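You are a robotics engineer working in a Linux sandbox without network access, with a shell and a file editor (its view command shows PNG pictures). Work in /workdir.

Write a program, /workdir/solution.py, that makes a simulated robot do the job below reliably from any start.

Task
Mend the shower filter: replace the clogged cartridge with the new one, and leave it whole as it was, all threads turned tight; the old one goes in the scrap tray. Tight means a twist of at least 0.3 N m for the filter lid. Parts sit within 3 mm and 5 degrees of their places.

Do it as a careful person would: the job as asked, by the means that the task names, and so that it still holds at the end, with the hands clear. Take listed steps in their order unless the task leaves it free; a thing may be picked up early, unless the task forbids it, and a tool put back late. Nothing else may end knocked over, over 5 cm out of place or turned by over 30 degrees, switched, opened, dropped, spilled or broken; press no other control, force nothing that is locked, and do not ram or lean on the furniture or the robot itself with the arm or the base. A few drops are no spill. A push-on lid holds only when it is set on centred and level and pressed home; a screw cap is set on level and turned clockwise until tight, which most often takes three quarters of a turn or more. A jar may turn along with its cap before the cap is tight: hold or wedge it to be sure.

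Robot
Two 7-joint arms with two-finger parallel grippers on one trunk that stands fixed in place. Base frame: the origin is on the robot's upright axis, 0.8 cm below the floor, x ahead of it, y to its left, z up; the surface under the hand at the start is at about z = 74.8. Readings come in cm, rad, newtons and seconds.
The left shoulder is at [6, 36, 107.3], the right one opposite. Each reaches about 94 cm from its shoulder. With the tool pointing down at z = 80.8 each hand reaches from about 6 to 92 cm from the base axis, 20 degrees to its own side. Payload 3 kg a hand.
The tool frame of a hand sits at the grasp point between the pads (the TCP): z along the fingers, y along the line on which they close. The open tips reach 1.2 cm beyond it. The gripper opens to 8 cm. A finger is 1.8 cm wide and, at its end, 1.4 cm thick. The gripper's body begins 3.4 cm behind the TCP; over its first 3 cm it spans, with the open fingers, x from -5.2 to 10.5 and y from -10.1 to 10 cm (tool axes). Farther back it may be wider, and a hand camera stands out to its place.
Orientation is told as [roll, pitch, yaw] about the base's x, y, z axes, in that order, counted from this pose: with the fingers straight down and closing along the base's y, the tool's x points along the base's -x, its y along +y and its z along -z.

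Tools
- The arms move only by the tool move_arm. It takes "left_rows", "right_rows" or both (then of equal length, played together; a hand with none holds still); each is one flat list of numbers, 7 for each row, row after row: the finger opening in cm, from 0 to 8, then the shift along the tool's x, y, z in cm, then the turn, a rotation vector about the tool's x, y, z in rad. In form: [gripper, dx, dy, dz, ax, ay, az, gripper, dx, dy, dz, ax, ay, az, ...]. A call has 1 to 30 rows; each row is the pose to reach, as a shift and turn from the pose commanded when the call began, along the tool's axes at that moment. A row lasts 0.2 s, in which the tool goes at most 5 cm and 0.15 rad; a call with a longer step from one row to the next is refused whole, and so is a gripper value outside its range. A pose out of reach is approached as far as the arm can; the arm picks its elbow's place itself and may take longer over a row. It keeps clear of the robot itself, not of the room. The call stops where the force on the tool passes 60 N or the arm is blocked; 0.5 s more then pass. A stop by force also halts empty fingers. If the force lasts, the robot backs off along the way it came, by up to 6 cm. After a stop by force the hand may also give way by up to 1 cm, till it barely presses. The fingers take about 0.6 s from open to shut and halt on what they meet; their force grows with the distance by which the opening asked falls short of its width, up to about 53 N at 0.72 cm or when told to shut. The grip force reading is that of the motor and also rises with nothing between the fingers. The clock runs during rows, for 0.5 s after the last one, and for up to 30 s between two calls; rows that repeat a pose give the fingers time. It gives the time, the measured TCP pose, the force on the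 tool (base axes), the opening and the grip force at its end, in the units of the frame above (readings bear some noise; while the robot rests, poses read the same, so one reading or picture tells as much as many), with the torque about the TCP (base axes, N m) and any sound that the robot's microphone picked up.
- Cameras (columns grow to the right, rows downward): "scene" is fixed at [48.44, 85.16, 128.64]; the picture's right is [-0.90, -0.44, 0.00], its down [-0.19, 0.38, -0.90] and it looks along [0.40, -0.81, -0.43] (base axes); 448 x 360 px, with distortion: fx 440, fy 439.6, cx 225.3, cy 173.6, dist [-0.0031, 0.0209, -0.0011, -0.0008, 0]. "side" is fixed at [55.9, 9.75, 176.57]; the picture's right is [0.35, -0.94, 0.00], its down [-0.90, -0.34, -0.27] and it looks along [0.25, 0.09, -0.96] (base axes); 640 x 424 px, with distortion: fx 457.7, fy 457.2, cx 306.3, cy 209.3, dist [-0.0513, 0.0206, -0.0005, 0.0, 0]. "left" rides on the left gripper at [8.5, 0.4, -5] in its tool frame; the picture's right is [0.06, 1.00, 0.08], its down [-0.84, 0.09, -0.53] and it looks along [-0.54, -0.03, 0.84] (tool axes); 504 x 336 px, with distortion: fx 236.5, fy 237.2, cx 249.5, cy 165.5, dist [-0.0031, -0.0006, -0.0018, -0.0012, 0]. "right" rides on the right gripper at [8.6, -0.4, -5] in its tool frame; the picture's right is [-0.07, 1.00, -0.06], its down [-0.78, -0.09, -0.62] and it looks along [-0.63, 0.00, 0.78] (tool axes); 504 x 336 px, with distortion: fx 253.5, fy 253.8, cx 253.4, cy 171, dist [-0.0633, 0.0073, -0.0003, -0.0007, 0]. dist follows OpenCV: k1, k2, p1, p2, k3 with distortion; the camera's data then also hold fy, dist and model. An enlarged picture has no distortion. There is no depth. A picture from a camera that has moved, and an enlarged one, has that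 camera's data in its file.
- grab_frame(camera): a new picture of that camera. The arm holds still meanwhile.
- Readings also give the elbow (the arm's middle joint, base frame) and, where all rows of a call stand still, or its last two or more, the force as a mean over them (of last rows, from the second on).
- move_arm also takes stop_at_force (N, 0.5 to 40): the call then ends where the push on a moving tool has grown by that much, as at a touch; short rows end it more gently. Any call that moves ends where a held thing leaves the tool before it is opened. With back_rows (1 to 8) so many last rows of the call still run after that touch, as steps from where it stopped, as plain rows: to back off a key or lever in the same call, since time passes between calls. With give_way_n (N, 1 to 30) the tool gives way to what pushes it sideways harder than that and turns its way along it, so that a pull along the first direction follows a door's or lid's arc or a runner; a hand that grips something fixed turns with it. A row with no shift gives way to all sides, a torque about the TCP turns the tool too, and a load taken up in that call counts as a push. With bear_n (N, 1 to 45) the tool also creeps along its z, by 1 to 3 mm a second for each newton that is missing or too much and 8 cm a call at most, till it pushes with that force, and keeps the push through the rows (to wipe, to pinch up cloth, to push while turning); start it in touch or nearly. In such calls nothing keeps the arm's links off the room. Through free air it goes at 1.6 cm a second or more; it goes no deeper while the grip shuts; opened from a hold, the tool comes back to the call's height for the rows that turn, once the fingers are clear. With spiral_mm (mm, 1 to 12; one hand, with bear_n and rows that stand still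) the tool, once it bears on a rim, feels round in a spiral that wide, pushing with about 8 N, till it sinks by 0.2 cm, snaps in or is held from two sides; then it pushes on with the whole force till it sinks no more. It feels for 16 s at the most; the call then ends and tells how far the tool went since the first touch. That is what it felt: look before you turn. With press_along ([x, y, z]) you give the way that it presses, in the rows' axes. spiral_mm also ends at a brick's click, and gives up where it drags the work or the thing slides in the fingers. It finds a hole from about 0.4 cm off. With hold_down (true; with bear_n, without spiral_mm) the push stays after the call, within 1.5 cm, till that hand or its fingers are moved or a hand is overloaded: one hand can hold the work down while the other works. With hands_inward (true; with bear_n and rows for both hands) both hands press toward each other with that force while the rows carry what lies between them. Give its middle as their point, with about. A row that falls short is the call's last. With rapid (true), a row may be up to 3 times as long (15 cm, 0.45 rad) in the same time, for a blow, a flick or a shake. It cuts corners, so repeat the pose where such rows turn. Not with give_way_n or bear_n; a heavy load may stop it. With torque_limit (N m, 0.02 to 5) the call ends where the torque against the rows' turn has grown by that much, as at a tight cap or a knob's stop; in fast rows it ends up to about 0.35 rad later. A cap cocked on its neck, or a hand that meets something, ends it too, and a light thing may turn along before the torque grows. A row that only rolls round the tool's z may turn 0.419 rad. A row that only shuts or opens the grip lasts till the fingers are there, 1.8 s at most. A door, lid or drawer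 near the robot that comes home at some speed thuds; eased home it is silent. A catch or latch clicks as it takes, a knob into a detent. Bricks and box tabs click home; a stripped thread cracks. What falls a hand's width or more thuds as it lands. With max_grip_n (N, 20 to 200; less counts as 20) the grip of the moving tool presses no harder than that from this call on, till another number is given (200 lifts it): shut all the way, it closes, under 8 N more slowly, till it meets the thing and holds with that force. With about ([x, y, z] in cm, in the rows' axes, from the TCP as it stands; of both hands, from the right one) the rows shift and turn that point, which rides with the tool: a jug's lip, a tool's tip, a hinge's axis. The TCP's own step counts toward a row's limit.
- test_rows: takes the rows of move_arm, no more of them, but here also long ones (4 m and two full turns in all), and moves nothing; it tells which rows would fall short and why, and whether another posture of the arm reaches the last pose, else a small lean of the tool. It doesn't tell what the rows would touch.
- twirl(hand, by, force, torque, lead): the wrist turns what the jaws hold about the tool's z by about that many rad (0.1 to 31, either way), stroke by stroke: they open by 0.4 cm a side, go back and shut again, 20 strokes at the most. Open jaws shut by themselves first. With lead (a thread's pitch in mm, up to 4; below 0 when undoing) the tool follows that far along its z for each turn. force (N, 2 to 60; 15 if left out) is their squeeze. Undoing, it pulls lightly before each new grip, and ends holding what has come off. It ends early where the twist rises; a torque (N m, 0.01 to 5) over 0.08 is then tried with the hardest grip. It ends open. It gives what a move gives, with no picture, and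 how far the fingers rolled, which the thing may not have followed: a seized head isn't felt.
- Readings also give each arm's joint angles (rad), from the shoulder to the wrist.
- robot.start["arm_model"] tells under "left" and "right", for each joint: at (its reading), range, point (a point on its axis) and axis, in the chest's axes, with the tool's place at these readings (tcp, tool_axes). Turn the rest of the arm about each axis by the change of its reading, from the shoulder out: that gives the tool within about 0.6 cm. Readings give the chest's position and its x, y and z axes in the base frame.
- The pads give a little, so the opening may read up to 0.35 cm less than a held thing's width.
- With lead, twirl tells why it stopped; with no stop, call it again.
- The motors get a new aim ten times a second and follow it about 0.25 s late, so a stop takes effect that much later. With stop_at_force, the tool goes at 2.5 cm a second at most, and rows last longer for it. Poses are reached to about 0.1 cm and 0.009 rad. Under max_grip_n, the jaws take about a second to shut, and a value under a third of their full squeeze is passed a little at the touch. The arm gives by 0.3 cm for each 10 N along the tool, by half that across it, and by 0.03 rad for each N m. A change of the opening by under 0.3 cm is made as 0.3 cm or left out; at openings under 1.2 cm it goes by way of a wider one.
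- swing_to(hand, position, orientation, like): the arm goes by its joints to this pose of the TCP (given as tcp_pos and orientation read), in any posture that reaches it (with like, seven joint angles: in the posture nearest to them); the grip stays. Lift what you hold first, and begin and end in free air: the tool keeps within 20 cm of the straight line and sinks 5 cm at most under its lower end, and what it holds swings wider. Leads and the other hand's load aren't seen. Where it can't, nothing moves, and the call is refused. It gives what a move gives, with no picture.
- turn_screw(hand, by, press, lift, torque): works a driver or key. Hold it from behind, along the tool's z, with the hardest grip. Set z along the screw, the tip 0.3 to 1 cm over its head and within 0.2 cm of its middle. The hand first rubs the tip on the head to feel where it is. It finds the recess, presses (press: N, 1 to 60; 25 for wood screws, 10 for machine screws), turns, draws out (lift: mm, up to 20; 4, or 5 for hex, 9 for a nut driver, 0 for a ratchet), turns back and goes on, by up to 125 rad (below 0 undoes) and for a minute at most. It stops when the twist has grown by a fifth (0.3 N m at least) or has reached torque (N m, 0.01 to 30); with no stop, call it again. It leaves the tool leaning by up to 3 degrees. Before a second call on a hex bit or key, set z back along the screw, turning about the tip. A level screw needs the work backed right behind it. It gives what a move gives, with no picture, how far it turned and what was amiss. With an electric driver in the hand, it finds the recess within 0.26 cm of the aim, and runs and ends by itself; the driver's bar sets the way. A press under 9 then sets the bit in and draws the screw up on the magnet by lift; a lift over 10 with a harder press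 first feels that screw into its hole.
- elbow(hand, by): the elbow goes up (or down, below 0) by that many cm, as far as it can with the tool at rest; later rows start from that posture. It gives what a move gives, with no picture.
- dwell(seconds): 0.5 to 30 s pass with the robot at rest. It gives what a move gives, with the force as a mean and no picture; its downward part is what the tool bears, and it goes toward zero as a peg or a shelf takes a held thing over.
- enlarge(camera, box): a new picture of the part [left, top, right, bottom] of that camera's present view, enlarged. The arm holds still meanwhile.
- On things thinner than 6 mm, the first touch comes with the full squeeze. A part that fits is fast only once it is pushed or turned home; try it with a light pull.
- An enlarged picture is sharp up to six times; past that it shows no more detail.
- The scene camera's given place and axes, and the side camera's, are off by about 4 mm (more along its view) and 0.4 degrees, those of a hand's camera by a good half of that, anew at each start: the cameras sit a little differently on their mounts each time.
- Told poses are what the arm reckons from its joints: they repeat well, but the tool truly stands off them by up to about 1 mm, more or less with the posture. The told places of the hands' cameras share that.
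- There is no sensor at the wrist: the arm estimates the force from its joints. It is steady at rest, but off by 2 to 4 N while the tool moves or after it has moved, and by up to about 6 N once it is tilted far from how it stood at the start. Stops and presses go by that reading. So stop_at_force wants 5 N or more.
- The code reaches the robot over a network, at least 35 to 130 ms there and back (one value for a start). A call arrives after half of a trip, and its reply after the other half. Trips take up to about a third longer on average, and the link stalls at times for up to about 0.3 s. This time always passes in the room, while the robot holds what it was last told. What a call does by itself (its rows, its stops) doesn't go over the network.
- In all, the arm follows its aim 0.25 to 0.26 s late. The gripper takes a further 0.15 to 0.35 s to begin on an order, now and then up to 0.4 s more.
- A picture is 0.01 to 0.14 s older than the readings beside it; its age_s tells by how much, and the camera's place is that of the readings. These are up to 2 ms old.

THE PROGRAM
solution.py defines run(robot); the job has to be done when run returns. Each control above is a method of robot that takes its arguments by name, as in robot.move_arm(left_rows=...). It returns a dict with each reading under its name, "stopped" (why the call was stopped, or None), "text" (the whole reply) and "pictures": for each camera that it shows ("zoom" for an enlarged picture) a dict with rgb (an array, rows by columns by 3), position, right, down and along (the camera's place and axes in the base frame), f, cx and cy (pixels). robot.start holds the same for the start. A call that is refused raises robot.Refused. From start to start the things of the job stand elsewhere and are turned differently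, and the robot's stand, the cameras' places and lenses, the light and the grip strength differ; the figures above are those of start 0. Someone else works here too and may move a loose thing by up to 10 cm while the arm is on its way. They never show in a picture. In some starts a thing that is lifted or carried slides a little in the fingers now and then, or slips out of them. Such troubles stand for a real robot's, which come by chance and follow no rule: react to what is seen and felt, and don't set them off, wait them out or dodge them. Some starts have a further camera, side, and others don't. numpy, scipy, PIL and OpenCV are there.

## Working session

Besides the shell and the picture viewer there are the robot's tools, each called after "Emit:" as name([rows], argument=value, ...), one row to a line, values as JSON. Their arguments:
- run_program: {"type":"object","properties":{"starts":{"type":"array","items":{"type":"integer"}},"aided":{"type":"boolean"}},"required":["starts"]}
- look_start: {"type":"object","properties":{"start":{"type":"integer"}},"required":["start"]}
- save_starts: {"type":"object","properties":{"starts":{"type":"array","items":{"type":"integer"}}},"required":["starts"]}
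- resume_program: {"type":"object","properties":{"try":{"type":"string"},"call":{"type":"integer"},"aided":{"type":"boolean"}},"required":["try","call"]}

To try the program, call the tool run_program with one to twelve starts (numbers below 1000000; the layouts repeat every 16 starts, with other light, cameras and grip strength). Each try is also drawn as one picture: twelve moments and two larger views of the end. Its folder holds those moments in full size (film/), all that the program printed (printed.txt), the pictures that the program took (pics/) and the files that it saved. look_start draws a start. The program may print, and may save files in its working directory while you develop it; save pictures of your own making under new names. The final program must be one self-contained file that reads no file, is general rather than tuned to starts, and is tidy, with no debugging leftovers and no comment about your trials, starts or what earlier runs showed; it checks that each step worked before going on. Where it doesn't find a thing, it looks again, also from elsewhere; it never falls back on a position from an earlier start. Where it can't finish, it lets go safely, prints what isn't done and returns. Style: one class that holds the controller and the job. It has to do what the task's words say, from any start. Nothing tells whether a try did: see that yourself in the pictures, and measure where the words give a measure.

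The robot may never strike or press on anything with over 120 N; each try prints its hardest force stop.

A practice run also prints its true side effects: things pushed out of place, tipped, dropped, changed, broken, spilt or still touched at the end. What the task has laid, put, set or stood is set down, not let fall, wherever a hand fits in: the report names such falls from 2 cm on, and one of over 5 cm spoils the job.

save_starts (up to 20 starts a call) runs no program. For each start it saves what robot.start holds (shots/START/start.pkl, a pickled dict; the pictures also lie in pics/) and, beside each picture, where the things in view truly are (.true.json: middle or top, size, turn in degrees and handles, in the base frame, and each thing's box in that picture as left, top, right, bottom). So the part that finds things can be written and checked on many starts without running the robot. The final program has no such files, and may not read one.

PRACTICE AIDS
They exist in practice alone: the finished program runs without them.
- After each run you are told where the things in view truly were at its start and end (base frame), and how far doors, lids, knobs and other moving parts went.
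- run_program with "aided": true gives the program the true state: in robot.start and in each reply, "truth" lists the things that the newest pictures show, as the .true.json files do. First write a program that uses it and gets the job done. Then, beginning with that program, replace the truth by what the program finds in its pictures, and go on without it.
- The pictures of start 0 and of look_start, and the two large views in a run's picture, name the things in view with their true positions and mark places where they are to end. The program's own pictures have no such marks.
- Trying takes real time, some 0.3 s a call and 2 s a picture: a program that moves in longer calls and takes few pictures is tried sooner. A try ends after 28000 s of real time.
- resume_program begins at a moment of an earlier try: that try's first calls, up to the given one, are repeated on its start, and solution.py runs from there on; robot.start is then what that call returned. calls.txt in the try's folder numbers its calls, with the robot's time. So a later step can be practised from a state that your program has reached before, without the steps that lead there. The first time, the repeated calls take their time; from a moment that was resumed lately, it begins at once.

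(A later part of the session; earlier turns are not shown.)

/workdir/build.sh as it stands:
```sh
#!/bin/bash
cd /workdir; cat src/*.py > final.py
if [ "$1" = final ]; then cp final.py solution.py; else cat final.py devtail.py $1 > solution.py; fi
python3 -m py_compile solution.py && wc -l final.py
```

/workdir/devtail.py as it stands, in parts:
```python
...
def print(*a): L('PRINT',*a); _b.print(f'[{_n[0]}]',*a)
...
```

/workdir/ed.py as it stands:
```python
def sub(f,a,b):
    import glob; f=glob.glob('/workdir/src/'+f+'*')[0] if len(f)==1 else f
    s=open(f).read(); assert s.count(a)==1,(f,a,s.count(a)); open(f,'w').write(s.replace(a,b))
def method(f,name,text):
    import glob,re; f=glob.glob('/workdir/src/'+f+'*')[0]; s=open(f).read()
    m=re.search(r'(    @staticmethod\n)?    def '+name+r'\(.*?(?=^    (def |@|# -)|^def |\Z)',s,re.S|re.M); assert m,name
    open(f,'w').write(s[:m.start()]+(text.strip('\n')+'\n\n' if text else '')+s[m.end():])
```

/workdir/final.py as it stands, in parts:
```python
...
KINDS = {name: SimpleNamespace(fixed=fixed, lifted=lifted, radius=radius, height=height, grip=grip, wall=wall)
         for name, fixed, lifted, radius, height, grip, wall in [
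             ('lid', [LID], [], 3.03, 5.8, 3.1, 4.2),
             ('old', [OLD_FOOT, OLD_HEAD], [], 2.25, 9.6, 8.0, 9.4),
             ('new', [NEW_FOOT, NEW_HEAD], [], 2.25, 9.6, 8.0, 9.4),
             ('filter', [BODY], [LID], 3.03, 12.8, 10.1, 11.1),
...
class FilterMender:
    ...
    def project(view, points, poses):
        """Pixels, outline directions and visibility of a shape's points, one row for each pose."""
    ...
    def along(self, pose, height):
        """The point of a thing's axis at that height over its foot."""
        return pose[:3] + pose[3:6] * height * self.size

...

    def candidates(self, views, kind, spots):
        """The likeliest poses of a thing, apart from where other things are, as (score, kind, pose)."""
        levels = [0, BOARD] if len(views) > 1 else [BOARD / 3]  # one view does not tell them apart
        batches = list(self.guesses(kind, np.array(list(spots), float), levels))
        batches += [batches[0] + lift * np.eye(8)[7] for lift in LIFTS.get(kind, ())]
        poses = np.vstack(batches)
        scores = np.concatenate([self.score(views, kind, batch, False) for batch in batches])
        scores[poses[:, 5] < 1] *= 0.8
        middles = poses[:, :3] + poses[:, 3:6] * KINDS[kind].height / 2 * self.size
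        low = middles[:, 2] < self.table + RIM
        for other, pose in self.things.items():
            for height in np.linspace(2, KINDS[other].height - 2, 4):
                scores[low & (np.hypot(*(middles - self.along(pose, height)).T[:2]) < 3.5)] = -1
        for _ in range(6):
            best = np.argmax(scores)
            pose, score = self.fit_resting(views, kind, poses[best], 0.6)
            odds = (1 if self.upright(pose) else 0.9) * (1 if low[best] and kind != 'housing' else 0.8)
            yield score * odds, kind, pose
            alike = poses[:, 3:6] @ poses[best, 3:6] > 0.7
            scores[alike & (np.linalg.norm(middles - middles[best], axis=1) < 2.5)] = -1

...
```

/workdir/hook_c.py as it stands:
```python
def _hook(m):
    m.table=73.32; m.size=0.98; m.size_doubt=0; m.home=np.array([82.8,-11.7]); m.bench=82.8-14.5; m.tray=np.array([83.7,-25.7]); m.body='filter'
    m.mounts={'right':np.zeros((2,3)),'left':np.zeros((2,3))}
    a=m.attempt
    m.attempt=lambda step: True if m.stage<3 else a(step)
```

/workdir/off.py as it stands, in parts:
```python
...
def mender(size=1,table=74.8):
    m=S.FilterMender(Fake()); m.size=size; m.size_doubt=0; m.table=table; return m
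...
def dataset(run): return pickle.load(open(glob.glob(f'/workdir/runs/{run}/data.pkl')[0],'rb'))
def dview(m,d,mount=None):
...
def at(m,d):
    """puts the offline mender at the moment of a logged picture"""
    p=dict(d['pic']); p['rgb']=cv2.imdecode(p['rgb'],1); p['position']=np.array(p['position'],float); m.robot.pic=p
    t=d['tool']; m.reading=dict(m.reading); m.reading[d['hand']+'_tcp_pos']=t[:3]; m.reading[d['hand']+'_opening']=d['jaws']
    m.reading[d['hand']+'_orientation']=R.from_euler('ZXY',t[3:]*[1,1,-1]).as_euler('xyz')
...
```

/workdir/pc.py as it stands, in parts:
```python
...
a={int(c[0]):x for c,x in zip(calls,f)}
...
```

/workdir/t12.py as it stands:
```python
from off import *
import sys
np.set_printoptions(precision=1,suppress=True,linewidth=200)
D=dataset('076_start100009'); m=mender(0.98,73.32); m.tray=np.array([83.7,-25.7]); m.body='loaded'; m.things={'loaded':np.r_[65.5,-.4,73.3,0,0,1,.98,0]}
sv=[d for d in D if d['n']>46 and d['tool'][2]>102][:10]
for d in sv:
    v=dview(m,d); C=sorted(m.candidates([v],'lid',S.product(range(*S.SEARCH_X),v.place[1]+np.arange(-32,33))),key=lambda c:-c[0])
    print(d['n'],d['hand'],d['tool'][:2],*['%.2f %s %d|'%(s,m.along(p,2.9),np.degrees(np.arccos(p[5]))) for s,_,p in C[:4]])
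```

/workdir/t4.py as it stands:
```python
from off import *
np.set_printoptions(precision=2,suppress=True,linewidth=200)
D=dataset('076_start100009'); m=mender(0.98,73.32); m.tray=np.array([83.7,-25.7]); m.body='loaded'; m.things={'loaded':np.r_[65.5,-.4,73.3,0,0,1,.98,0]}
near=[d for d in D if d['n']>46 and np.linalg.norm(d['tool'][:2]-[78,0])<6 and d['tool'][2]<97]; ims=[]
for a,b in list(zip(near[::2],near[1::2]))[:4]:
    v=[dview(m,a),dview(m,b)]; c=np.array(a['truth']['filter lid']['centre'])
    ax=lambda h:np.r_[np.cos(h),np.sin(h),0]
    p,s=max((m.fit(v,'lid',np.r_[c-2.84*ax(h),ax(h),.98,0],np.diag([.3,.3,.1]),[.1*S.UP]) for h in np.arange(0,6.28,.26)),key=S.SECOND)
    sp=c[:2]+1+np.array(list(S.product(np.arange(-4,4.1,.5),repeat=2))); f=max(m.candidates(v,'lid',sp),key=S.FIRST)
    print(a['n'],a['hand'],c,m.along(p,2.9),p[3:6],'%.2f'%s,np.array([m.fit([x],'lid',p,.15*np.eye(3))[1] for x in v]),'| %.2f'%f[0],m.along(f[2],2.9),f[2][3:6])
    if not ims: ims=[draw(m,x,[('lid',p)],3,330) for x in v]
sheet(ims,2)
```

```bash
cd /workdir && python3 - <<'E'
from ed import *
sub('c','''    def candidates(self, views, kind, spots):
''','''    def framed(self, views, kind, poses):
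        """For each pose, whether any of these pictures shows the thing's middle."""
        middle = KINDS[kind].height / 2 * np.eye(6)[[1]]
        return np.any([self.project(view, middle, np.atleast_2d(poses))[-1][:, 0] for view in views], axis=0)

    def candidates(self, views, kind, spots):
''')
sub('c','''        scores[poses[:, 5] < 1] *= 0.8
''','''        scores *= np.where(poses[:, 5] < 1, 0.8, 1) * self.framed(views, kind, poses)
''')
sub('c','''            yield score * odds, kind, pose
''','''            yield score * odds * self.framed(views, kind, pose)[0], kind, pose
''')
E
./build.sh final; awk 'length>120' final.py; python3 t12.py; python3 t4.py; ls shots | wc -l; ls shots | head -50 | tr '\n' ' '
```

```text
1247 final.py
47 right [ 59.  -17.1] 0.36 [68.8  2.8 75.9] 147| 0.33 [81.3  0.4 76.3] 90| 0.27 [82.   0.5 76. ] 146| 0.23 [69.7  3.6 76.3] 90|
48 left [59.  16.9] 0.37 [81.4 -0.8 76.3] 90| 0.35 [82.  -0.5 77.5] 90| 0.30 [68.6 -4.4 75.9] 147| 0.23 [82.4 -1.5 76. ] 147|
76 right [ 58. -42.] 0.17 [73.1 -8.9 75.9] 147| 0.16 [78.8 -7.  75.9] 147| 0.16 [80.4 -6.8 76.3] 90| 0.13 [72.3 -8.7 76.3] 90|
77 left [57.9 42.1] 0.47 [52.3 26.4 76.9] 84| 0.14 [51.2 29.9 76.3] 90| 0.13 [53.3 61.2 76.3] 90| 0.10 [56.4 64.9 76.3] 90|
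98 right [ 70.  -15.9] 0.35 [66.6  3.  75.9] 146| 0.34 [82.6  0.2 76.3] 90| 0.29 [82.1 -0.1 76. ] 146| 0.26 [81.  -0.  77.1] 146|
99 left [70. 16.] 0.38 [65.9 -5.2 75.9] 147| 0.32 [81.7 -0.3 77.5] 90| 0.29 [81.4 -1.1 76. ] 147| 0.25 [66.8 -4.1 75.9] 146|
117 right [ 48.  -24.1] 0.58 [72.9  4.8 76.4] 131| 0.38 [83.7  1.3 76. ] 147| 0.38 [81.3  0.5 76.3] 90| 0.37 [74.1  5.8 76.3] 90|
118 left [48.  23.9] 0.27 [84.4 -1.2 76. ] 147| 0.25 [81.6 -1.1 77.9] 90| 0.25 [82.  -0.7 77.5] 90| 0.25 [84.3  1.5 76. ] 147|
141 right [ 59. -17.] 0.34 [69.   2.6 75.9] 146| 0.34 [81.3  0.4 76.3] 90| 0.27 [82.   0.6 76. ] 146| 0.25 [67.7  2.6 75.9] 147|
142 left [59. 17.] 0.37 [81.3 -0.8 76.3] 90| 0.36 [81.9 -0.5 77.5] 90| 0.31 [68.6 -4.6 75.9] 146| 0.24 [82.4 -1.4 76. ] 147|
60 right [80.3  0.2 77.4] [80.26 -0.14 77.4 ] [-0.99  0.15  0.  ] 0.39 [0.38 0.41] | 0.35 [80.22 -0.14 77.46] [-0.99  0.15  0.  ]
127 left [80.3  0.2 77.4] [80.26 -0.13 77.37] [-0.99  0.15  0.  ] 0.39 [0.41 0.4 ] | 0.35 [80.22 -0.12 77.43] [-0.99  0.15  0.  ]
204 left [80.3  0.2 77.4] [80.26 -0.11 77.44] [-0.99  0.14  0.  ] 0.41 [0.41 0.42] | 0.37 [80.25 -0.11 77.47] [-0.99  0.14  0.  ]
248 right [80.3  0.2 77.4] [80.29 -0.16 77.25] [-0.99  0.15  0.  ] 0.38 [0.38 0.39] | 0.32 [81.74 -0.37 77.44] [ 0.99 -0.11  0.  ]
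36
0 1 10 11 12 13 14 15 16 17 18 19 2 20 21 22 23 24 25 26 27 28 29 3 30 31 36 4 5 52 6 68 7 8 84 9 
```

```bash
cd /workdir && cat > t14.py <<'E'
from off import *
np.set_printoptions(precision=1,suppress=True,linewidth=200)
done={}
for f in sorted(glob.glob('runs/0[67]*/data.pkl'),reverse=True):
    run=f.split('/')[1]; s=int(run.split('start')[1])
    if s%16 in done: continue
    D=dataset(run)
    if len(D)<8 or D[0]['mount'] is not None or abs(D[0]['tool'][0]-59)>1: continue
    done[s%16]=1; m=mender(0.96,74.8); m.size_doubt=.04; V=[]
    for d in D[:2]: at(m,d); V.append(dview(m,d))
    out=[]
    for k,name in(('filter','filter housing'),('new','new cartridge')):
        C=sorted((c for v in V for c in m.candidates([v],k,S.product(range(*S.SEARCH_X),v.place[1]+np.arange(-32,33)))),key=lambda c:-c[0])
        t=np.array(D[0]['truth'][name]['centre'][:2]) if D[0].get('truth') and name in D[0]['truth'] else None
        r=[i for i,c in enumerate(C) if t is not None and np.linalg.norm(m.along(c[2],S.KINDS[k].height/2)[:2]-t)<3.5]
        out.append((k,r[:1],'%.2f'%C[r[0] if r else 0][0]))
        if r: m.things[k]=C[r[0]][2]
    print(run,s%16,out)
E
time python3 t14.py
```

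```text
062_start210 2 [('filter', [0], '0.49'), ('new', [0], '0.42')]
062_start209 1 [('filter', [0], '0.49'), ('new', [0], '0.46')]
062_start205 13 [('filter', [0], '0.47'), ('new', [0], '0.46')]
062_start204 12 [('filter', [0], '0.52'), ('new', [0], '0.50')]
060_start155 11 [('filter', [0], '0.51'), ('new', [0], '0.51')]
060_start154 10 [('filter', [0], '0.52'), ('new', [0], '0.45')]
060_start153 9 [('filter', [0], '0.50'), ('new', [0], '0.45')]
060_start152 8 [('filter', [0], '0.44'), ('new', [0], '0.42')]
060_start151 7 [('filter', [0], '0.50'), ('new', [0], '0.42')]
060_start150 6 [('filter', [0], '0.50'), ('new', [0], '0.55')]
060_start147 3 [('filter', [0], '0.50'), ('new', [0], '0.47')]
060_start126 14 [('filter', [0], '0.49'), ('new', [0], '0.47')]
real	1m23.793s
user	1m23.258s
sys	0m4.532s
```

```bash
cd /workdir && cp hook_c.py hook_c2.py && sed -i "s/m.body='filter'/m.body='filter'; m.bare=[np.array([65.5,-0.4])]/" hook_c2.py && ./build.sh hook_c2.py && cat runs/074_start100009/printed.txt
```

```text
1247 final.py
Setback: the filter has slid to the fingertips.
Setback: the old cartridge has slid to the fingertips.
Setback: the filter is not where it was.
Setback: the filter is not where it was.
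Setback: the filter is not where it was.
Setback: the filter is not where it was.
Setback: the filter is not where it was.
Setback: something is in the way under the filter.
While setting down: something is in the way under the filter.
Setback: the lid has slipped out.
Setback: the lid does not stay upright.
Setback: the lid does not stay upright.
Setback: the lid does not stay upright.
Setback: the lid has slipped out.
The lid has taken a twist of 1.40 N m.
The filter is mended.
```

Emit:
resume_program(try="074_start100009", call=421, aided=true)

```text
start 100009: the program ran to its end; ended at 1340 s after 184 calls; force stops 0; side effects: none; picture: runs/077_start100009/film.png
truly, at the start (base frame, cm): new cartridge middle [81.7, 11.7, 79.1], turned -171.0 degrees; filter lid middle [82.8, -11.7, 84.0], turned -101.0 degrees; scrap tray top [83.7, -25.7, 74.8], turned 88.0 degrees; scrap tray middle [83.7, -25.7, 76.0], turned 88.0 degrees; filter housing middle [82.8, -11.7, 78.4], turned -101.0 degrees
truly, at the end (base frame, cm): filter lid middle [82.6, -11.4, 84.0], turned -151.0 degrees; clogged cartridge middle [84.2, -25.7, 79.5], turned -108.0 degrees; scrap tray top [83.7, -25.7, 74.8], turned 88.0 degrees; scrap tray middle [83.7, -25.7, 76.0], turned 88.0 degrees; filter housing middle [82.6, -11.4, 78.4], turned -91.0 degrees; shower filter kit board middle [85.5, -9.0, 73.8], turned -90.0 degrees
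[157] The lid has taken a twist of 1.26 N m.
[184] The filter is mended.
```

```bash
cd /workdir && ./build.sh hook_c.py
```

```text
1247 final.py
```

Emit:
resume_program(try="074_start100009", call=421, aided=true)

```text
start 100009: the program ran to its end; ended at 1372 s after 202 calls; force stops 0; side effects: none; picture: runs/078_start100009/film.png
truly, at the start (base frame, cm): new cartridge middle [81.7, 11.7, 79.1], turned -171.0 degrees; filter lid middle [82.8, -11.7, 84.0], turned -101.0 degrees; scrap tray top [83.7, -25.7, 74.8], turned 88.0 degrees; scrap tray middle [83.7, -25.7, 76.0], turned 88.0 degrees; filter housing middle [82.8, -11.7, 78.4], turned -101.0 degrees
truly, at the end (base frame, cm): filter lid middle [82.7, -11.4, 84.0], turned -171.0 degrees; clogged cartridge middle [84.2, -25.7, 79.5], turned -108.0 degrees; scrap tray top [83.7, -25.7, 74.8], turned 88.0 degrees; scrap tray middle [83.7, -25.7, 76.0], turned 88.0 degrees; filter housing middle [82.7, -11.4, 78.4], turned -94.0 degrees; shower filter kit board middle [85.5, -9.0, 73.8], turned -90.0 degrees
[32] Setback: the filter is not to be seen in the hand.
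[174] The lid has taken a twist of 1.34 N m.
[202] The filter is mended.
```

```bash
cd /workdir && ./build.sh final && cp -r src src_079 && md5sum solution.py && cat src/d_motion.py; python3 -m pyflakes solution.py 2>&1 | head; grep -n -i "truth\|open(\|debug\|trial\|start [0-9]" solution.py
```

```text
1247 final.py
ac6135ffe8044202e8d0b1ea6a0539c4  solution.py
    # ---------------------------------------------------------------- moving the arms

    @staticmethod
    def axes(tool):
        """The tool's x, y and z as columns."""
        return Rotation.from_euler('ZXY', tool[3:] * [1, 1, -1]).as_matrix() * [-1, 1, -1]

    @staticmethod
    def from_shoulder(hand, place):
        return place - (SHOULDER * [1, SIDE[hand], 1])[:len(place)]

    @staticmethod
    def nearer_hand(place):
        return 'left' if place[1] > 0 else 'right'

    def bearing(self, hand, place):
        ahead, aside = self.from_shoulder(hand, place[:2])
        return np.arctan2(aside, ahead)

    def mid_yaw(self, hand, place):
        """The yaw in the middle of the wrist's range."""
        return self.bearing(hand, place) - 0.8 * SIDE[hand]

    def unwrap(self, hand, place, yaw):
        middle = self.mid_yaw(hand, place)
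        return middle + (yaw - middle + np.pi) % (2 * np.pi) - np.pi

    def yaws(self, hand, place, wish):
        """Yaws within the wrist's range, the nearest to the wish first."""
        middle = self.mid_yaw(hand, place)
        options = np.clip(wish + 0.3 * np.arange(-16, 17), middle - ROLL, middle + ROLL)
        return sorted(set(options), key=lambda yaw: abs(yaw - wish))

    def reaches(self, hand, tool):
        wrist = tool[:3] - WRIST * self.axes(tool)[:, 2]
        return np.linalg.norm(self.from_shoulder(hand, wrist)) < REACH

    def pose(self, hand):
        place = np.array(self.reading[hand + '_tcp_pos'], float)
        yaw, bank, pitch = Rotation.from_euler('xyz', self.reading[hand + '_orientation']).as_euler('ZXY')
        return np.r_[place, self.unwrap(hand, place, yaw), bank, -pitch]

    @staticmethod
    def raised(tool, by):
        return tool + by * np.eye(6)[2]

    def backed(self, tool, by):
        return tool - np.r_[by * self.axes(tool)[:, 2], 0, 0, 0]

    def send(self, hand, rows, **options):
        """Plays rows of shifts and turns with the jaws as they are; tells why the arm stopped."""
        rows = [float(value) for row in rows for value in (self.jaws[hand], *row)]
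        self.reading = self.robot.move_arm(**{hand + '_rows': rows}, **options)
        load, stopped = self.load, self.reading['stopped'] or ''
        if load:
            told = 'left the tool' in stopped and f'{load.hand} hand' in stopped
            if told or self.reading[load.hand + '_opening'] < load.width - 1.5:
                self.load = None
                raise RuntimeError(f'the {NAMES[load.kind]} has slipped out')
        return stopped

    def follow(self, hand, stops, pace=4.0, turn=0.1, **options):
        """Goes through these tool poses, at most pace and turn a row; tells why it stopped short."""
        stops = list(stops)
        for _ in range(12):
            here = last = self.pose(hand)
            inverse, rows = self.axes(here).T, []
            while stops and len(rows) < 24:
                gap = stops[0] - last
                count = np.ceil(max(np.linalg.norm(gap[:3]) / pace, np.abs(gap[3:]).sum() / turn))
                last = stops.pop(0) if count <= 1 else last + gap / count
                rotation = Rotation.from_matrix(inverse @ self.axes(last))
                rows.append(np.r_[inverse @ (last - here)[:3], rotation.as_rotvec()])
            stopped = self.send(hand, rows, **options)
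            if stopped or not stops:
                return stopped
        return 'the arm does not follow'

    def move(self, hand, *stops, pace=4.0):
        """Goes through tool poses in free air. An arm that was pressing on something needs a second go."""
        for way in (stops, stops[-1:]):
            stopped = self.follow(hand, way, pace)
            if stopped:
                break
            if np.linalg.norm((self.pose(hand) - stops[-1])[:3]) < 1.0:
                return
        raise RuntimeError(f'the {hand} hand fell short: {stopped or "out of reach"}')

    def nudge(self, hand, rise=0.0, yaw=0.0):
        """A small step from the pose last asked for, so that any push on the work stays."""
        return self.follow(hand, [self.pose(hand) + [0, 0, rise, yaw, 0, 0]], 0.4, 0.02)

    def turn_to(self, hand, tool, turn=0.1, rise=0.0, **options):
        """Takes on that pose's angles on the spot, where a hand that is held fast builds up no push."""
        goal = np.r_[self.pose(hand)[:3] + rise * UP, tool[3:]]
        return self.follow(hand, [goal], turn=turn, **options)

    def push(self, hand):
        """How hard the hand presses down, give or take the arm's bias."""
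        return self.reading[hand + '_force'][2]

    def ease(self, hand):
        """Gives way to a firm push or pull, so that the arm does not spring when it comes free."""
        for _ in range(3):
            force = np.array(self.reading[hand + '_force'])
            if np.linalg.norm(force) > DRAG:
                self.follow(hand, [self.pose(hand) + np.pad(ARM_GIVE * force, (0, 3))], 0.4)

    def feel(self, hand, goal, pace=0.3, force=TOUCH):
        """Goes gently toward a pose; tells whether it met something. One stop alone may be noise."""
        last = None
        for _ in range(8):
            if not self.follow(hand, [goal], pace, stop_at_force=force):
                return False
            here = self.pose(hand)[:3]
            if last is not None and np.linalg.norm(here - last) < 0.2:
                break
            last, pace = here, 0.2
        return True

    def travel(self, hand, goal):
        """Takes an empty hand to a pose over the top of everything, the other one making room."""
        other = 'left' if hand == 'right' else 'right'
        if self.jaws[other] == OPEN:
            self.rest(other)
        self.hop(hand, goal)

    def within_reach(self, hand, tool):
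        """The same pose, drawn toward the shoulder if the arm would be stretched there."""
        back = np.r_[self.from_shoulder(hand, tool[:2]) / 200, 0, 0, 0, 0]
        return next(tool - k * back for k in range(200) if self.reaches(hand, tool - k * back))

    def hop(self, hand, goal):
        """Goes up, across and down; gently where something may have been put in the way."""
        def at_least(tool, height):
            return self.raised(tool, max(self.table + height - tool[2], 0))

        here = self.pose(hand)
        if np.linalg.norm((goal - here) * [1, 1, 1, 10, 10, 10]) < 0.6:
            return
        safe = at_least(goal, TALLEST - (HAND_OUTLINE @ self.axes(goal)[2]).min())
        path = np.linspace(at_least(here, TRAVEL_HEIGHT), at_least(safe, TRAVEL_HEIGHT), 6)
        self.move(hand, *(self.within_reach(hand, tool) for tool in (*path, safe)))
        if np.linalg.norm((goal - self.pose(hand))[:3]) > 0.3 and self.feel(hand, goal, 0.5):
            raise RuntimeError(f'the {hand} hand met something on its way down')

    def rest(self, hand, vantage=REST):
        x, y, yaw = vantage
        self.hop(hand, np.array([x, y * SIDE[hand], self.table + SURVEY_HEIGHT, yaw * SIDE[hand], 0, 0]))

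    def unwind(self, hand):
        """Takes an arm that is caught at the limit of a joint to its rest, in the posture of the start."""
        tool = self.pose(hand)
        self.follow(hand, [self.raised(tool, max(self.table + SURVEY_HEIGHT - tool[2], 0))], 1.5)
        if self.pose(hand)[2] < self.table + TRAVEL_HEIGHT - 2:
            raise RuntimeError(f'the {hand} hand is stuck')
        place = [REST[0], REST[1] * SIDE[hand], float(self.table + SURVEY_HEIGHT)]
        self.reading = self.robot.swing_to(hand=hand, position=place, orientation=[0, 0, 0],
                                           like=list(self.robot.start[hand + '_joint angles']))

    def overlook(self, place, side=0):
        """A close view of a place from the nearer hand, from behind it or from one side of that."""
        hand = self.nearer_hand(place)
        yaw = self.bearing(hand, place) + 0.9 * side
        spot = place[:2] - 3 * np.array([np.cos(yaw), np.sin(yaw)])
        with suppress(RuntimeError):  # a view from as near as the arm gets will do
            self.travel(hand, self.within_reach(hand, np.r_[spot, self.table + TRAVEL_HEIGHT, yaw, 0, 0]))
        return self.look(hand)

    def set_jaws(self, hand, opening):
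        self.jaws[hand] = opening
        self.send(hand, np.zeros((3, 6)))
        return self.reading[hand + '_opening']

    def grip(self, hand, width):
        """Shuts the jaws on something that is about so wide at size 1."""
        opening = self.set_jaws(hand, 0)
        if abs(opening - width * self.size) > 0.85:
            raise RuntimeError(f'the {hand} hand has no proper grip')
        return opening
python3.13: No module named pyflakes
```

Emit:
run_program(starts=[500,501,502,503,504,505,506,507,508,509,510,511], aided=false)

```text
start 500: the program ran to its end; ended at 1644 s after 704 calls; force stops 0; side effects: none; picture: runs/079_start500/film.png
truly, at the start (base frame, cm): new cartridge middle [75.3, 31.4, 80.3], turned -102.0 degrees; filter lid middle [80.3, 11.8, 85.5], turned 15.0 degrees; scrap tray top [83.8, -3.6, 75.9], turned 97.0 degrees; filter housing middle [80.3, 11.8, 79.6], turned -76.0 degrees
truly, at the end (base frame, cm): new cartridge middle [80.2, 11.7, 81.2], turned -106.0 degrees; filter lid middle [80.3, 11.7, 85.4], turned -99.0 degrees; clogged cartridge middle [84.1, -3.4, 80.7], turned -63.0 degrees; scrap tray top [83.8, -3.6, 75.9], turned 97.0 degrees; filter housing middle [80.3, 11.7, 79.6], turned -71.0 degrees; shower filter kit board middle [81.3, 14.1, 75.0], turned -83.0 degrees
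Setback: the lid has slipped out.
Setback: the lid has slipped out.
Setback: the lid has slipped out.
Setback: the lid has slipped out.
Setback: the old cartridge has slipped out.
The lid has taken a twist of 1.26 N m.
The filter is mended.

start 501: the program ran to its end; ended at 1203 s after 554 calls; force stops 0; side effects: none; picture: runs/079_start501/film.png
truly, at the start (base frame, cm): new cartridge middle [79.8, 30.0, 79.4], turned -106.0 degrees; filter lid middle [79.2, 4.7, 84.8], turned 161.0 degrees; scrap tray top [82.2, -10.7, 74.9], turned 85.0 degrees; scrap tray middle [82.2, -10.7, 76.0], turned 85.0 degrees; filter housing middle [79.2, 4.7, 78.6], turned -91.0 degrees
truly, at the end (base frame, cm): new cartridge middle [79.5, 4.8, 80.2], turned -103.0 degrees; filter lid middle [79.4, 4.9, 84.6], turned -77.0 degrees; clogged cartridge middle [81.7, -10.7, 79.8], turned -90.0 degrees; scrap tray top [82.2, -10.7, 74.9], turned 85.0 degrees; scrap tray middle [82.2, -10.7, 76.0], turned 85.0 degrees; filter housing middle [79.4, 4.9, 78.6], turned -92.0 degrees; shower filter kit board middle [82.8, 5.9, 73.9], turned -89.0 degrees
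Setback: the lid is not where it was.
The lid has taken a twist of 1.44 N m.
The filter is mended.

start 502: the program ran to its end; ended at 1151 s after 537 calls; force stops 0; side effects: none; picture: runs/079_start502/film.png
truly, at the start (base frame, cm): new cartridge middle [76.8, 35.2, 80.9], turned 50.0 degrees; filter lid middle [80.2, 11.2, 85.9], turned -70.0 degrees; scrap tray top [83.8, -4.3, 76.5], turned 98.0 degrees; scrap tray middle [83.8, -4.3, 77.6], turned 98.0 degrees; filter housing middle [80.2, 11.2, 80.1], turned -70.0 degrees; shower filter kit board middle [82.6, 12.6, 75.5], turned -84.0 degrees
truly, at the end (base frame, cm): new cartridge middle [80.3, 11.2, 81.7], turned 51.0 degrees; filter lid middle [80.2, 11.2, 85.9], turned 32.0 degrees; clogged cartridge middle [84.0, -4.2, 81.3], turned -104.0 degrees; scrap tray top [83.8, -4.3, 76.5], turned 98.0 degrees; filter housing middle [80.2, 11.2, 80.1], turned -71.0 degrees; shower filter kit board middle [82.6, 12.6, 75.5], turned -84.0 degrees
Setback: the new cartridge has slipped out.
The lid has taken a twist of 1.30 N m.
The filter is mended.

start 503: the program ran to its end; ended at 1049 s after 497 calls; force stops 0; side effects: none; picture: runs/079_start503/film.png
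truly, at the start (base frame, cm): new cartridge middle [76.7, 28.5, 79.3], turned 9.0 degrees; filter lid middle [77.9, 3.6, 84.2], turned 36.0 degrees; scrap tray top [82.1, -13.1, 75.2], turned 104.0 degrees
truly, at the end (base frame, cm): new cartridge middle [78.0, 3.7, 80.1], turned 2.0 degrees; filter lid middle [77.9, 3.7, 84.1], turned -73.0 degrees; clogged cartridge middle [81.4, -13.1, 79.7], turned -90.0 degrees; scrap tray top [82.1, -13.1, 75.2], turned 104.0 degrees; scrap tray middle [82.1, -13.1, 76.4], turned 104.0 degrees; filter housing middle [77.9, 3.7, 78.6], turned -97.0 degrees; shower filter kit board middle [81.5, 6.0, 74.1], turned -87.0 degrees
The lid has taken a twist of 1.04 N m.
The filter is mended.

start 504: the program ran to its end; ended at 1016 s after 479 calls; force stops 0; side effects: none; picture: runs/079_start504/film.png
truly, at the start (base frame, cm): new cartridge middle [81.4, 13.1, 78.9], turned 65.0 degrees; filter lid middle [80.6, -5.6, 83.4], turned -91.0 degrees; scrap tray top [82.7, -21.6, 74.9], turned 85.0 degrees; filter housing middle [80.6, -5.6, 78.2], turned -91.0 degrees
truly, at the end (base frame, cm): new cartridge middle [80.9, -5.7, 79.6], turned 59.0 degrees; filter lid middle [80.8, -5.7, 83.4], turned -55.0 degrees; clogged cartridge middle [82.0, -21.7, 79.2], turned -91.0 degrees; scrap tray top [82.8, -21.6, 74.9], turned 85.0 degrees; scrap tray middle [82.8, -21.6, 76.0], turned 85.0 degrees; filter housing middle [80.8, -5.7, 78.2], turned -96.0 degrees
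Setback: the lid is not where it was.
The lid has taken a twist of 1.36 N m.
The filter is mended.

start 505: the program ran to its end; ended at 1260 s after 607 calls; force stops 0; side effects: none; picture: runs/079_start505/film.png
truly, at the start (base frame, cm): new cartridge middle [81.7, 11.7, 79.1], turned -171.0 degrees; filter lid middle [82.8, -11.7, 84.0], turned -101.0 degrees; scrap tray top [83.7, -25.7, 74.8], turned 88.0 degrees; scrap tray middle [83.7, -25.7, 76.0], turned 88.0 degrees; filter housing middle [82.8, -11.7, 78.4], turned -101.0 degrees
truly, at the end (base frame, cm): new cartridge middle [83.0, -11.8, 79.9], turned 176.0 degrees; filter lid middle [82.9, -11.8, 84.0], turned -55.0 degrees; clogged cartridge middle [83.9, -25.7, 79.5], turned -118.0 degrees; scrap tray top [83.7, -25.7, 74.8], turned 88.0 degrees; scrap tray middle [83.7, -25.7, 76.0], turned 88.0 degrees; filter housing middle [82.9, -11.8, 78.4], turned -113.0 degrees; shower filter kit board middle [85.5, -9.0, 73.8], turned -90.0 degrees
Setback: the old cartridge has slid to the fingertips.
Setback: the lid has slipped out.
The lid has taken a twist of 1.38 N m.
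The filter is mended.

start 506: the program ran to its end; ended at 1072 s after 497 calls; force stops 0; side effects: none; picture: runs/079_start506/film.png
truly, at the start (base frame, cm): new cartridge middle [77.6, 28.0, 80.5], turned 4.0 degrees; filter lid middle [79.0, 11.5, 85.6], turned -82.0 degrees; scrap tray top [82.5, -7.3, 76.1], turned -100.0 degrees
truly, at the end (base frame, cm): new cartridge middle [79.1, 11.4, 81.4], turned 1.0 degrees; filter lid middle [79.0, 11.4, 85.6], turned -42.0 degrees; clogged cartridge middle [82.8, -7.0, 80.9], turned -99.0 degrees; scrap tray top [82.5, -7.3, 76.1], turned -100.0 degrees; filter housing middle [79.0, 11.4, 79.8], turned -86.0 degrees; shower filter kit board middle [81.8, 9.1, 75.1], turned -87.0 degrees; scrap tray middle [82.5, -7.3, 77.2], turned -100.0 degrees
Setback: the lid has slipped out.
The lid has taken a twist of 1.37 N m.
Setback: the filter has slipped out.
The filter is mended.

start 507: the program ran to its end; ended at 1103 s after 557 calls; force stops 0; side effects: none; picture: runs/079_start507/film.png
truly, at the start (base frame, cm): new cartridge middle [76.8, 33.8, 80.1], turned 164.0 degrees; filter lid middle [78.4, 13.7, 85.2], turned -12.0 degrees; scrap tray top [84.0, -6.3, 75.6], turned 91.0 degrees; filter housing middle [78.4, 13.7, 79.3], turned -76.0 degrees; shower filter kit board middle [81.6, 12.6, 74.6], turned -84.0 degrees
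truly, at the end (base frame, cm): new cartridge middle [78.4, 13.6, 80.9], turned 145.0 degrees; filter lid middle [78.5, 13.6, 85.1], turned -76.0 degrees; clogged cartridge middle [83.7, -6.1, 80.5], turned -91.0 degrees; scrap tray top [84.0, -6.3, 75.6], turned 91.0 degrees; filter housing middle [78.5, 13.6, 79.3], turned -91.0 degrees; shower filter kit board middle [81.6, 12.5, 74.6], turned -84.0 degrees; scrap tray middle [84.0, -6.3, 76.8], turned 91.0 degrees
Setback: the lid does not go on the housing.
The lid has taken a twist of 1.09 N m.
The filter is mended.

start 508: the program ran to its end; ended at 977 s after 450 calls; force stops 0; side effects: none; picture: runs/079_start508/film.png
truly, at the start (base frame, cm): new cartridge middle [77.1, 31.0, 80.8], turned 141.0 degrees; filter lid middle [79.7, 14.2, 85.8], turned -74.0 degrees; scrap tray top [83.2, -5.8, 76.4], turned 100.0 degrees; filter housing middle [79.7, 14.2, 80.1], turned -74.0 degrees
truly, at the end (base frame, cm): new cartridge middle [79.7, 14.2, 81.6], turned 125.0 degrees; filter lid middle [79.7, 14.1, 85.8], turned -103.0 degrees; clogged cartridge middle [83.6, -5.7, 81.2], turned -90.0 degrees; scrap tray top [83.2, -5.8, 76.4], turned 100.0 degrees; filter housing middle [79.7, 14.1, 80.1], turned -88.0 degrees; shower filter kit board middle [82.0, 11.6, 75.5], turned -85.0 degrees; scrap tray middle [83.2, -5.8, 77.5], turned 100.0 degrees
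The lid has taken a twist of 0.81 N m.
The filter is mended.

start 509: the program ran to its end; ended at 2087 s after 957 calls; force stops 0; side effects: none; picture: runs/079_start509/film.png
truly, at the start (base frame, cm): new cartridge middle [80.1, 28.1, 80.6], turned -60.0 degrees; filter lid middle [79.2, 7.5, 85.8], turned -95.0 degrees; scrap tray top [81.4, -11.6, 76.1], turned 91.0 degrees; scrap tray middle [81.4, -11.6, 77.2], turned 91.0 degrees
truly, at the end (base frame, cm): new cartridge middle [79.1, 7.4, 81.7], turned -69.0 degrees; filter lid middle [79.1, 7.3, 85.8], turned 114.0 degrees; clogged cartridge middle [81.3, -11.8, 81.0], turned -93.0 degrees; scrap tray top [81.4, -11.6, 76.1], turned 91.0 degrees; filter housing middle [79.1, 7.3, 79.9], turned -96.0 degrees; scrap tray middle [81.4, -11.6, 77.2], turned 91.0 degrees; shower filter kit board middle [82.1, 6.5, 75.1], turned -89.0 degrees
Setback: the lid did not go down on its seat.
The lid has taken a twist of 1.02 N m.
The filter is mended.

start 510: the program ran to its end; ended at 1158 s after 547 calls; force stops 0; side effects: none; picture: runs/079_start510/film.png
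truly, at the start (base frame, cm): new cartridge middle [75.0, 29.7, 79.5], turned 92.0 degrees; filter lid middle [77.9, 11.1, 84.3], turned -71.0 degrees; scrap tray top [81.5, -5.4, 75.3], turned 99.0 degrees; scrap tray middle [81.5, -5.4, 76.5], turned 99.0 degrees; filter housing middle [77.9, 11.1, 78.8], turned -71.0 degrees; shower filter kit board middle [81.2, 10.4, 74.3], turned -85.0 degrees
truly, at the end (base frame, cm): new cartridge middle [78.0, 10.9, 80.3], turned 86.0 degrees; filter lid middle [77.9, 10.9, 84.3], turned -61.0 degrees; clogged cartridge middle [81.6, -5.2, 79.9], turned -86.0 degrees; scrap tray top [81.5, -5.4, 75.3], turned 99.0 degrees; filter housing middle [77.9, 10.9, 78.8], turned -76.0 degrees; shower filter kit board middle [81.2, 10.4, 74.3], turned -85.0 degrees; scrap tray middle [81.5, -5.4, 76.5], turned 99.0 degrees
Setback: the lid has slipped out.
The lid has taken a twist of 0.95 N m.
The filter is mended.

start 511: the program ran to its end; ended at 981 s after 452 calls; force stops 0; side effects: none; picture: runs/079_start511/film.png
truly, at the start (base frame, cm): new cartridge middle [79.7, 21.4, 80.2], turned -60.0 degrees; filter lid middle [78.8, -2.4, 85.2], turned 175.0 degrees; scrap tray top [81.2, -18.9, 76.1], turned 95.0 degrees; filter housing middle [78.8, -2.4, 79.6], turned -107.0 degrees; scrap tray middle [81.2, -18.9, 77.2], turned 95.0 degrees; shower filter kit board middle [82.6, -2.5, 75.2], turned -94.0 degrees
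truly, at the end (base frame, cm): new cartridge middle [79.1, -2.8, 81.0], turned -67.0 degrees; filter lid middle [79.0, -2.7, 84.9], turned -117.0 degrees; clogged cartridge middle [81.2, -18.9, 80.6], turned -109.0 degrees; scrap tray top [81.2, -18.9, 76.1], turned 95.0 degrees; scrap tray middle [81.2, -18.9, 77.2], turned 95.0 degrees; filter housing middle [79.0, -2.7, 79.6], turned -116.0 degrees
The lid has taken a twist of 1.40 N m.
The filter is mended.
```

```bash
cd /workdir; cat pc.py; head -5 runs/079_start509/calls.txt; ls runs/079_start509 runs/079_start509/film; for r in 500 502 505 506 510; do echo $r; grep -n -i "left the" runs/079_start$r/calls.txt | cut -c1-200; done
```

```text
import glob,cv2,sys,numpy as np
run=sys.argv[1]
calls=[l.split() for l in open(f'runs/{run}/calls.txt') if 'grab_frame' in l]
f=sorted((x for x in glob.glob(f'runs/{run}/pics/*.png') if '/000_' not in x),key=lambda x:int(x.split('/')[-1].split('_')[0]))
a={int(c[0]):x for c,x in zip(calls,f)}
ims=[cv2.putText(cv2.resize(cv2.imread(a[int(k)]),(378,252)),k,(5,20),0,0.7,(0,255,0),2) for k in sys.argv[2:]]
ims+=[ims[0]*0]*(-len(ims)%4)
cv2.imwrite('v/a.png',np.vstack([np.hstack(ims[i:i+4]) for i in range(0,len(ims),4)]))
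1 1.9 s move_arm
2 5.9 s move_arm
3 7.8 s move_arm
4 9.8 s move_arm
5 9.8 s grab_frame
runs/079_start509:
calls.txt
film
film.png
pics
printed.txt
solution.py

runs/079_start509/film:
00_0s.png
01_62s.png
02_114s.png
03_207s.png
04_321s.png
05_497s.png
06_721s.png
07_896s.png
08_1105s.png
09_1436s.png
10_1766s.png
11_2087s.png
500
502
505
506
510
```

View /workdir/runs/079_start509/film.png

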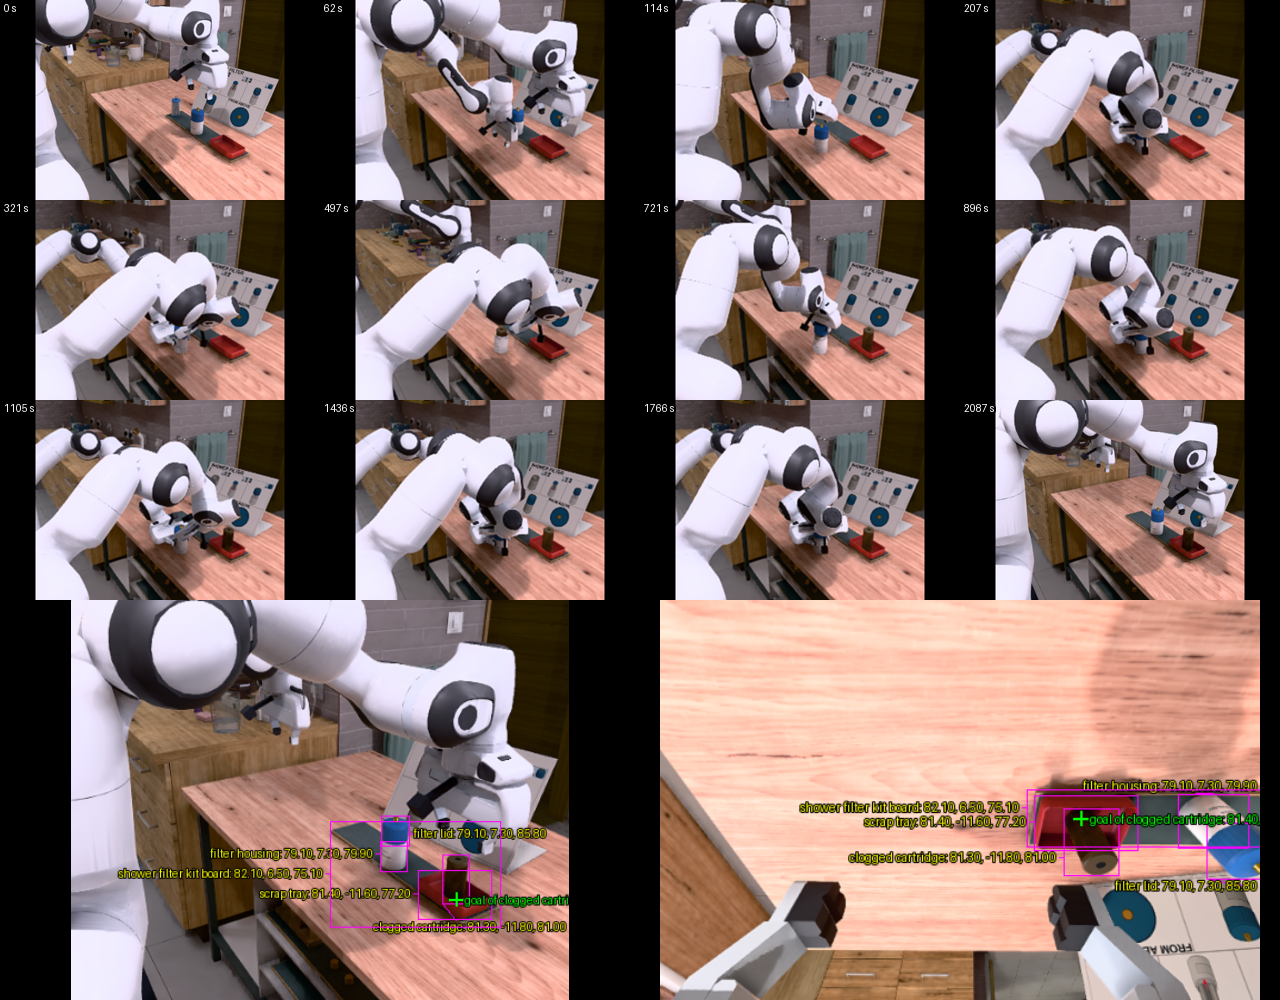

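```bash
cd /workdir && for r in 509 507 500; do echo $r; grep grab_frame runs/079_start$r/calls.txt | awk '{printf "%s(%d) ",$1,$2}'; echo; done
```

```text
509
5(9) 6(9) 9(20) 11(26) 13(37) 15(42) 18(50) 25(71) 28(75) 31(78) 33(83) 38(90) 39(90) 44(103) 47(110) 50(117) 54(129) 57(136) 60(144) 66(165) 222(481) 225(485) 227(487) 231(501) 236(508) 237(508) 245(533) 272(573) 275(577) 277(579) 281(593) 286(602) 287(602) 290(609) 294(617) 297(620) 300(624) 303(633) 311(648) 312(648) 317(657) 337(684) 340(687) 343(690) 346(696) 367(730) 368(730) 375(750) 635(1362) 637(1364) 646(1396) 718(1555) 721(1559) 723(1561) 727(1574) 732(1581) 733(1581) 739(1595) 740(1595) 743(1605) 745(1610) 748(1624) 750(1629) 753(1638) 756(1641) 759(1644) 762(1650) 783(1684) 784(1684) 791(1705) 933(2042) 935(2044) 941(2064) 944(2067) 947(2071) 949(2075) 954(2082) 955(2082) 
507
5(8) 6(8) 9(18) 11(23) 13(35) 15(40) 18(48) 26(71) 29(75) 32(78) 34(83) 39(90) 40(90) 45(103) 48(110) 51(118) 56(131) 59(138) 62(145) 68(166) 181(390) 184(394) 186(396) 190(410) 195(416) 196(417) 204(442) 229(476) 232(480) 234(482) 238(497) 243(506) 244(506) 247(513) 251(519) 254(523) 257(526) 260(535) 268(551) 269(551) 274(560) 295(587) 298(590) 301(594) 304(600) 324(628) 326(632) 331(639) 332(639) 337(649) 338(649) 341(663) 343(668) 346(685) 348(690) 351(699) 354(702) 357(706) 359(710) 365(724) 366(724) 373(745) 533(1058) 535(1060) 541(1080) 544(1083) 547(1086) 549(1091) 554(1098) 555(1098) 
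500
5(9) 6(9) 9(19) 11(24) 13(36) 15(41) 18(50) 25(71) 28(75) 31(78) 33(83) 38(91) 39(91) 44(104) 47(111) 50(119) 54(131) 57(139) 60(147) 66(168) 200(439) 210(467) 211(467) 214(481) 216(486) 219(500) 221(505) 224(517) 226(522) 229(530) 233(541) 238(547) 240(550) 249(567) 250(567) 253(581) 255(586) 258(599) 260(604) 263(615) 265(620) 268(629) 272(640) 273(640) 278(646) 284(659) 285(659) 288(673) 290(678) 293(695) 295(700) 298(712) 300(718) 303(726) 306(735) 311(741) 317(756) 318(757) 321(772) 323(777) 326(793) 328(798) 331(810) 333(815) 336(824) 340(838) 345(854) 350(860) 358(880) 359(880) 362(894) 364(899) 367(915) 369(920) 372(932) 374(937) 377(946) 383(965) 408(1000) 411(1004) 413(1006) 422(1030) 423(1031) 426(1041) 428(1047) 431(1060) 433(1065) 436(1077) 438(1082) 441(1092) 443(1098) 445(1103) 448(1108) 451(1111) 454(1115) 456(1119) 461(1128) 462(1128) 465(1133) 469(1140) 472(1144) 475(1147) 478(1156) 505(1203) 506(1203) 510(1209) 530(1238) 533(1242) 536(1245) 539(1251) 545(1265) 546(1265) 553(1287) 680(1597) 682(1599) 688(1620) 691(1623) 694(1627) 696(1632) 701(1638) 702(1639) 
```

```bash
cd /workdir && python3 pc.py 079_start509 346 367 368 375 635 637 762 791 && cp v/a.png v/b.png && python3 pc.py 079_start507 301 304 324 326 359 365 366 373 && python3 -c "
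import cv2,numpy as np
cv2.imwrite('v/a.png',np.vstack([cv2.imread('v/b.png'),cv2.imread('v/a.png')]))"; sed -n '346,367p' runs/079_start509/calls.txt | tr '\n' ';'
```

```text
346 696.9 s grab_frame;347 698.4 s move_arm;348 702.1 s move_arm;349 703.4 s move_arm;350 704.7 s move_arm;351 706.1 s move_arm;352 707.3 s move_arm;353 708.7 s move_arm;354 710.1 s move_arm;355 711.5 s move_arm;356 712.9 s move_arm;357 714.2 s move_arm;358 715.6 s move_arm;359 716.9 s move_arm;360 718.5 s move_arm;361 719.8 s move_arm;362 721.1 s move_arm;363 722.5 s move_arm;364 723.8 s move_arm;365 729.0 s move_arm;366 730.3 s move_arm;367 730.4 s grab_frame;
```

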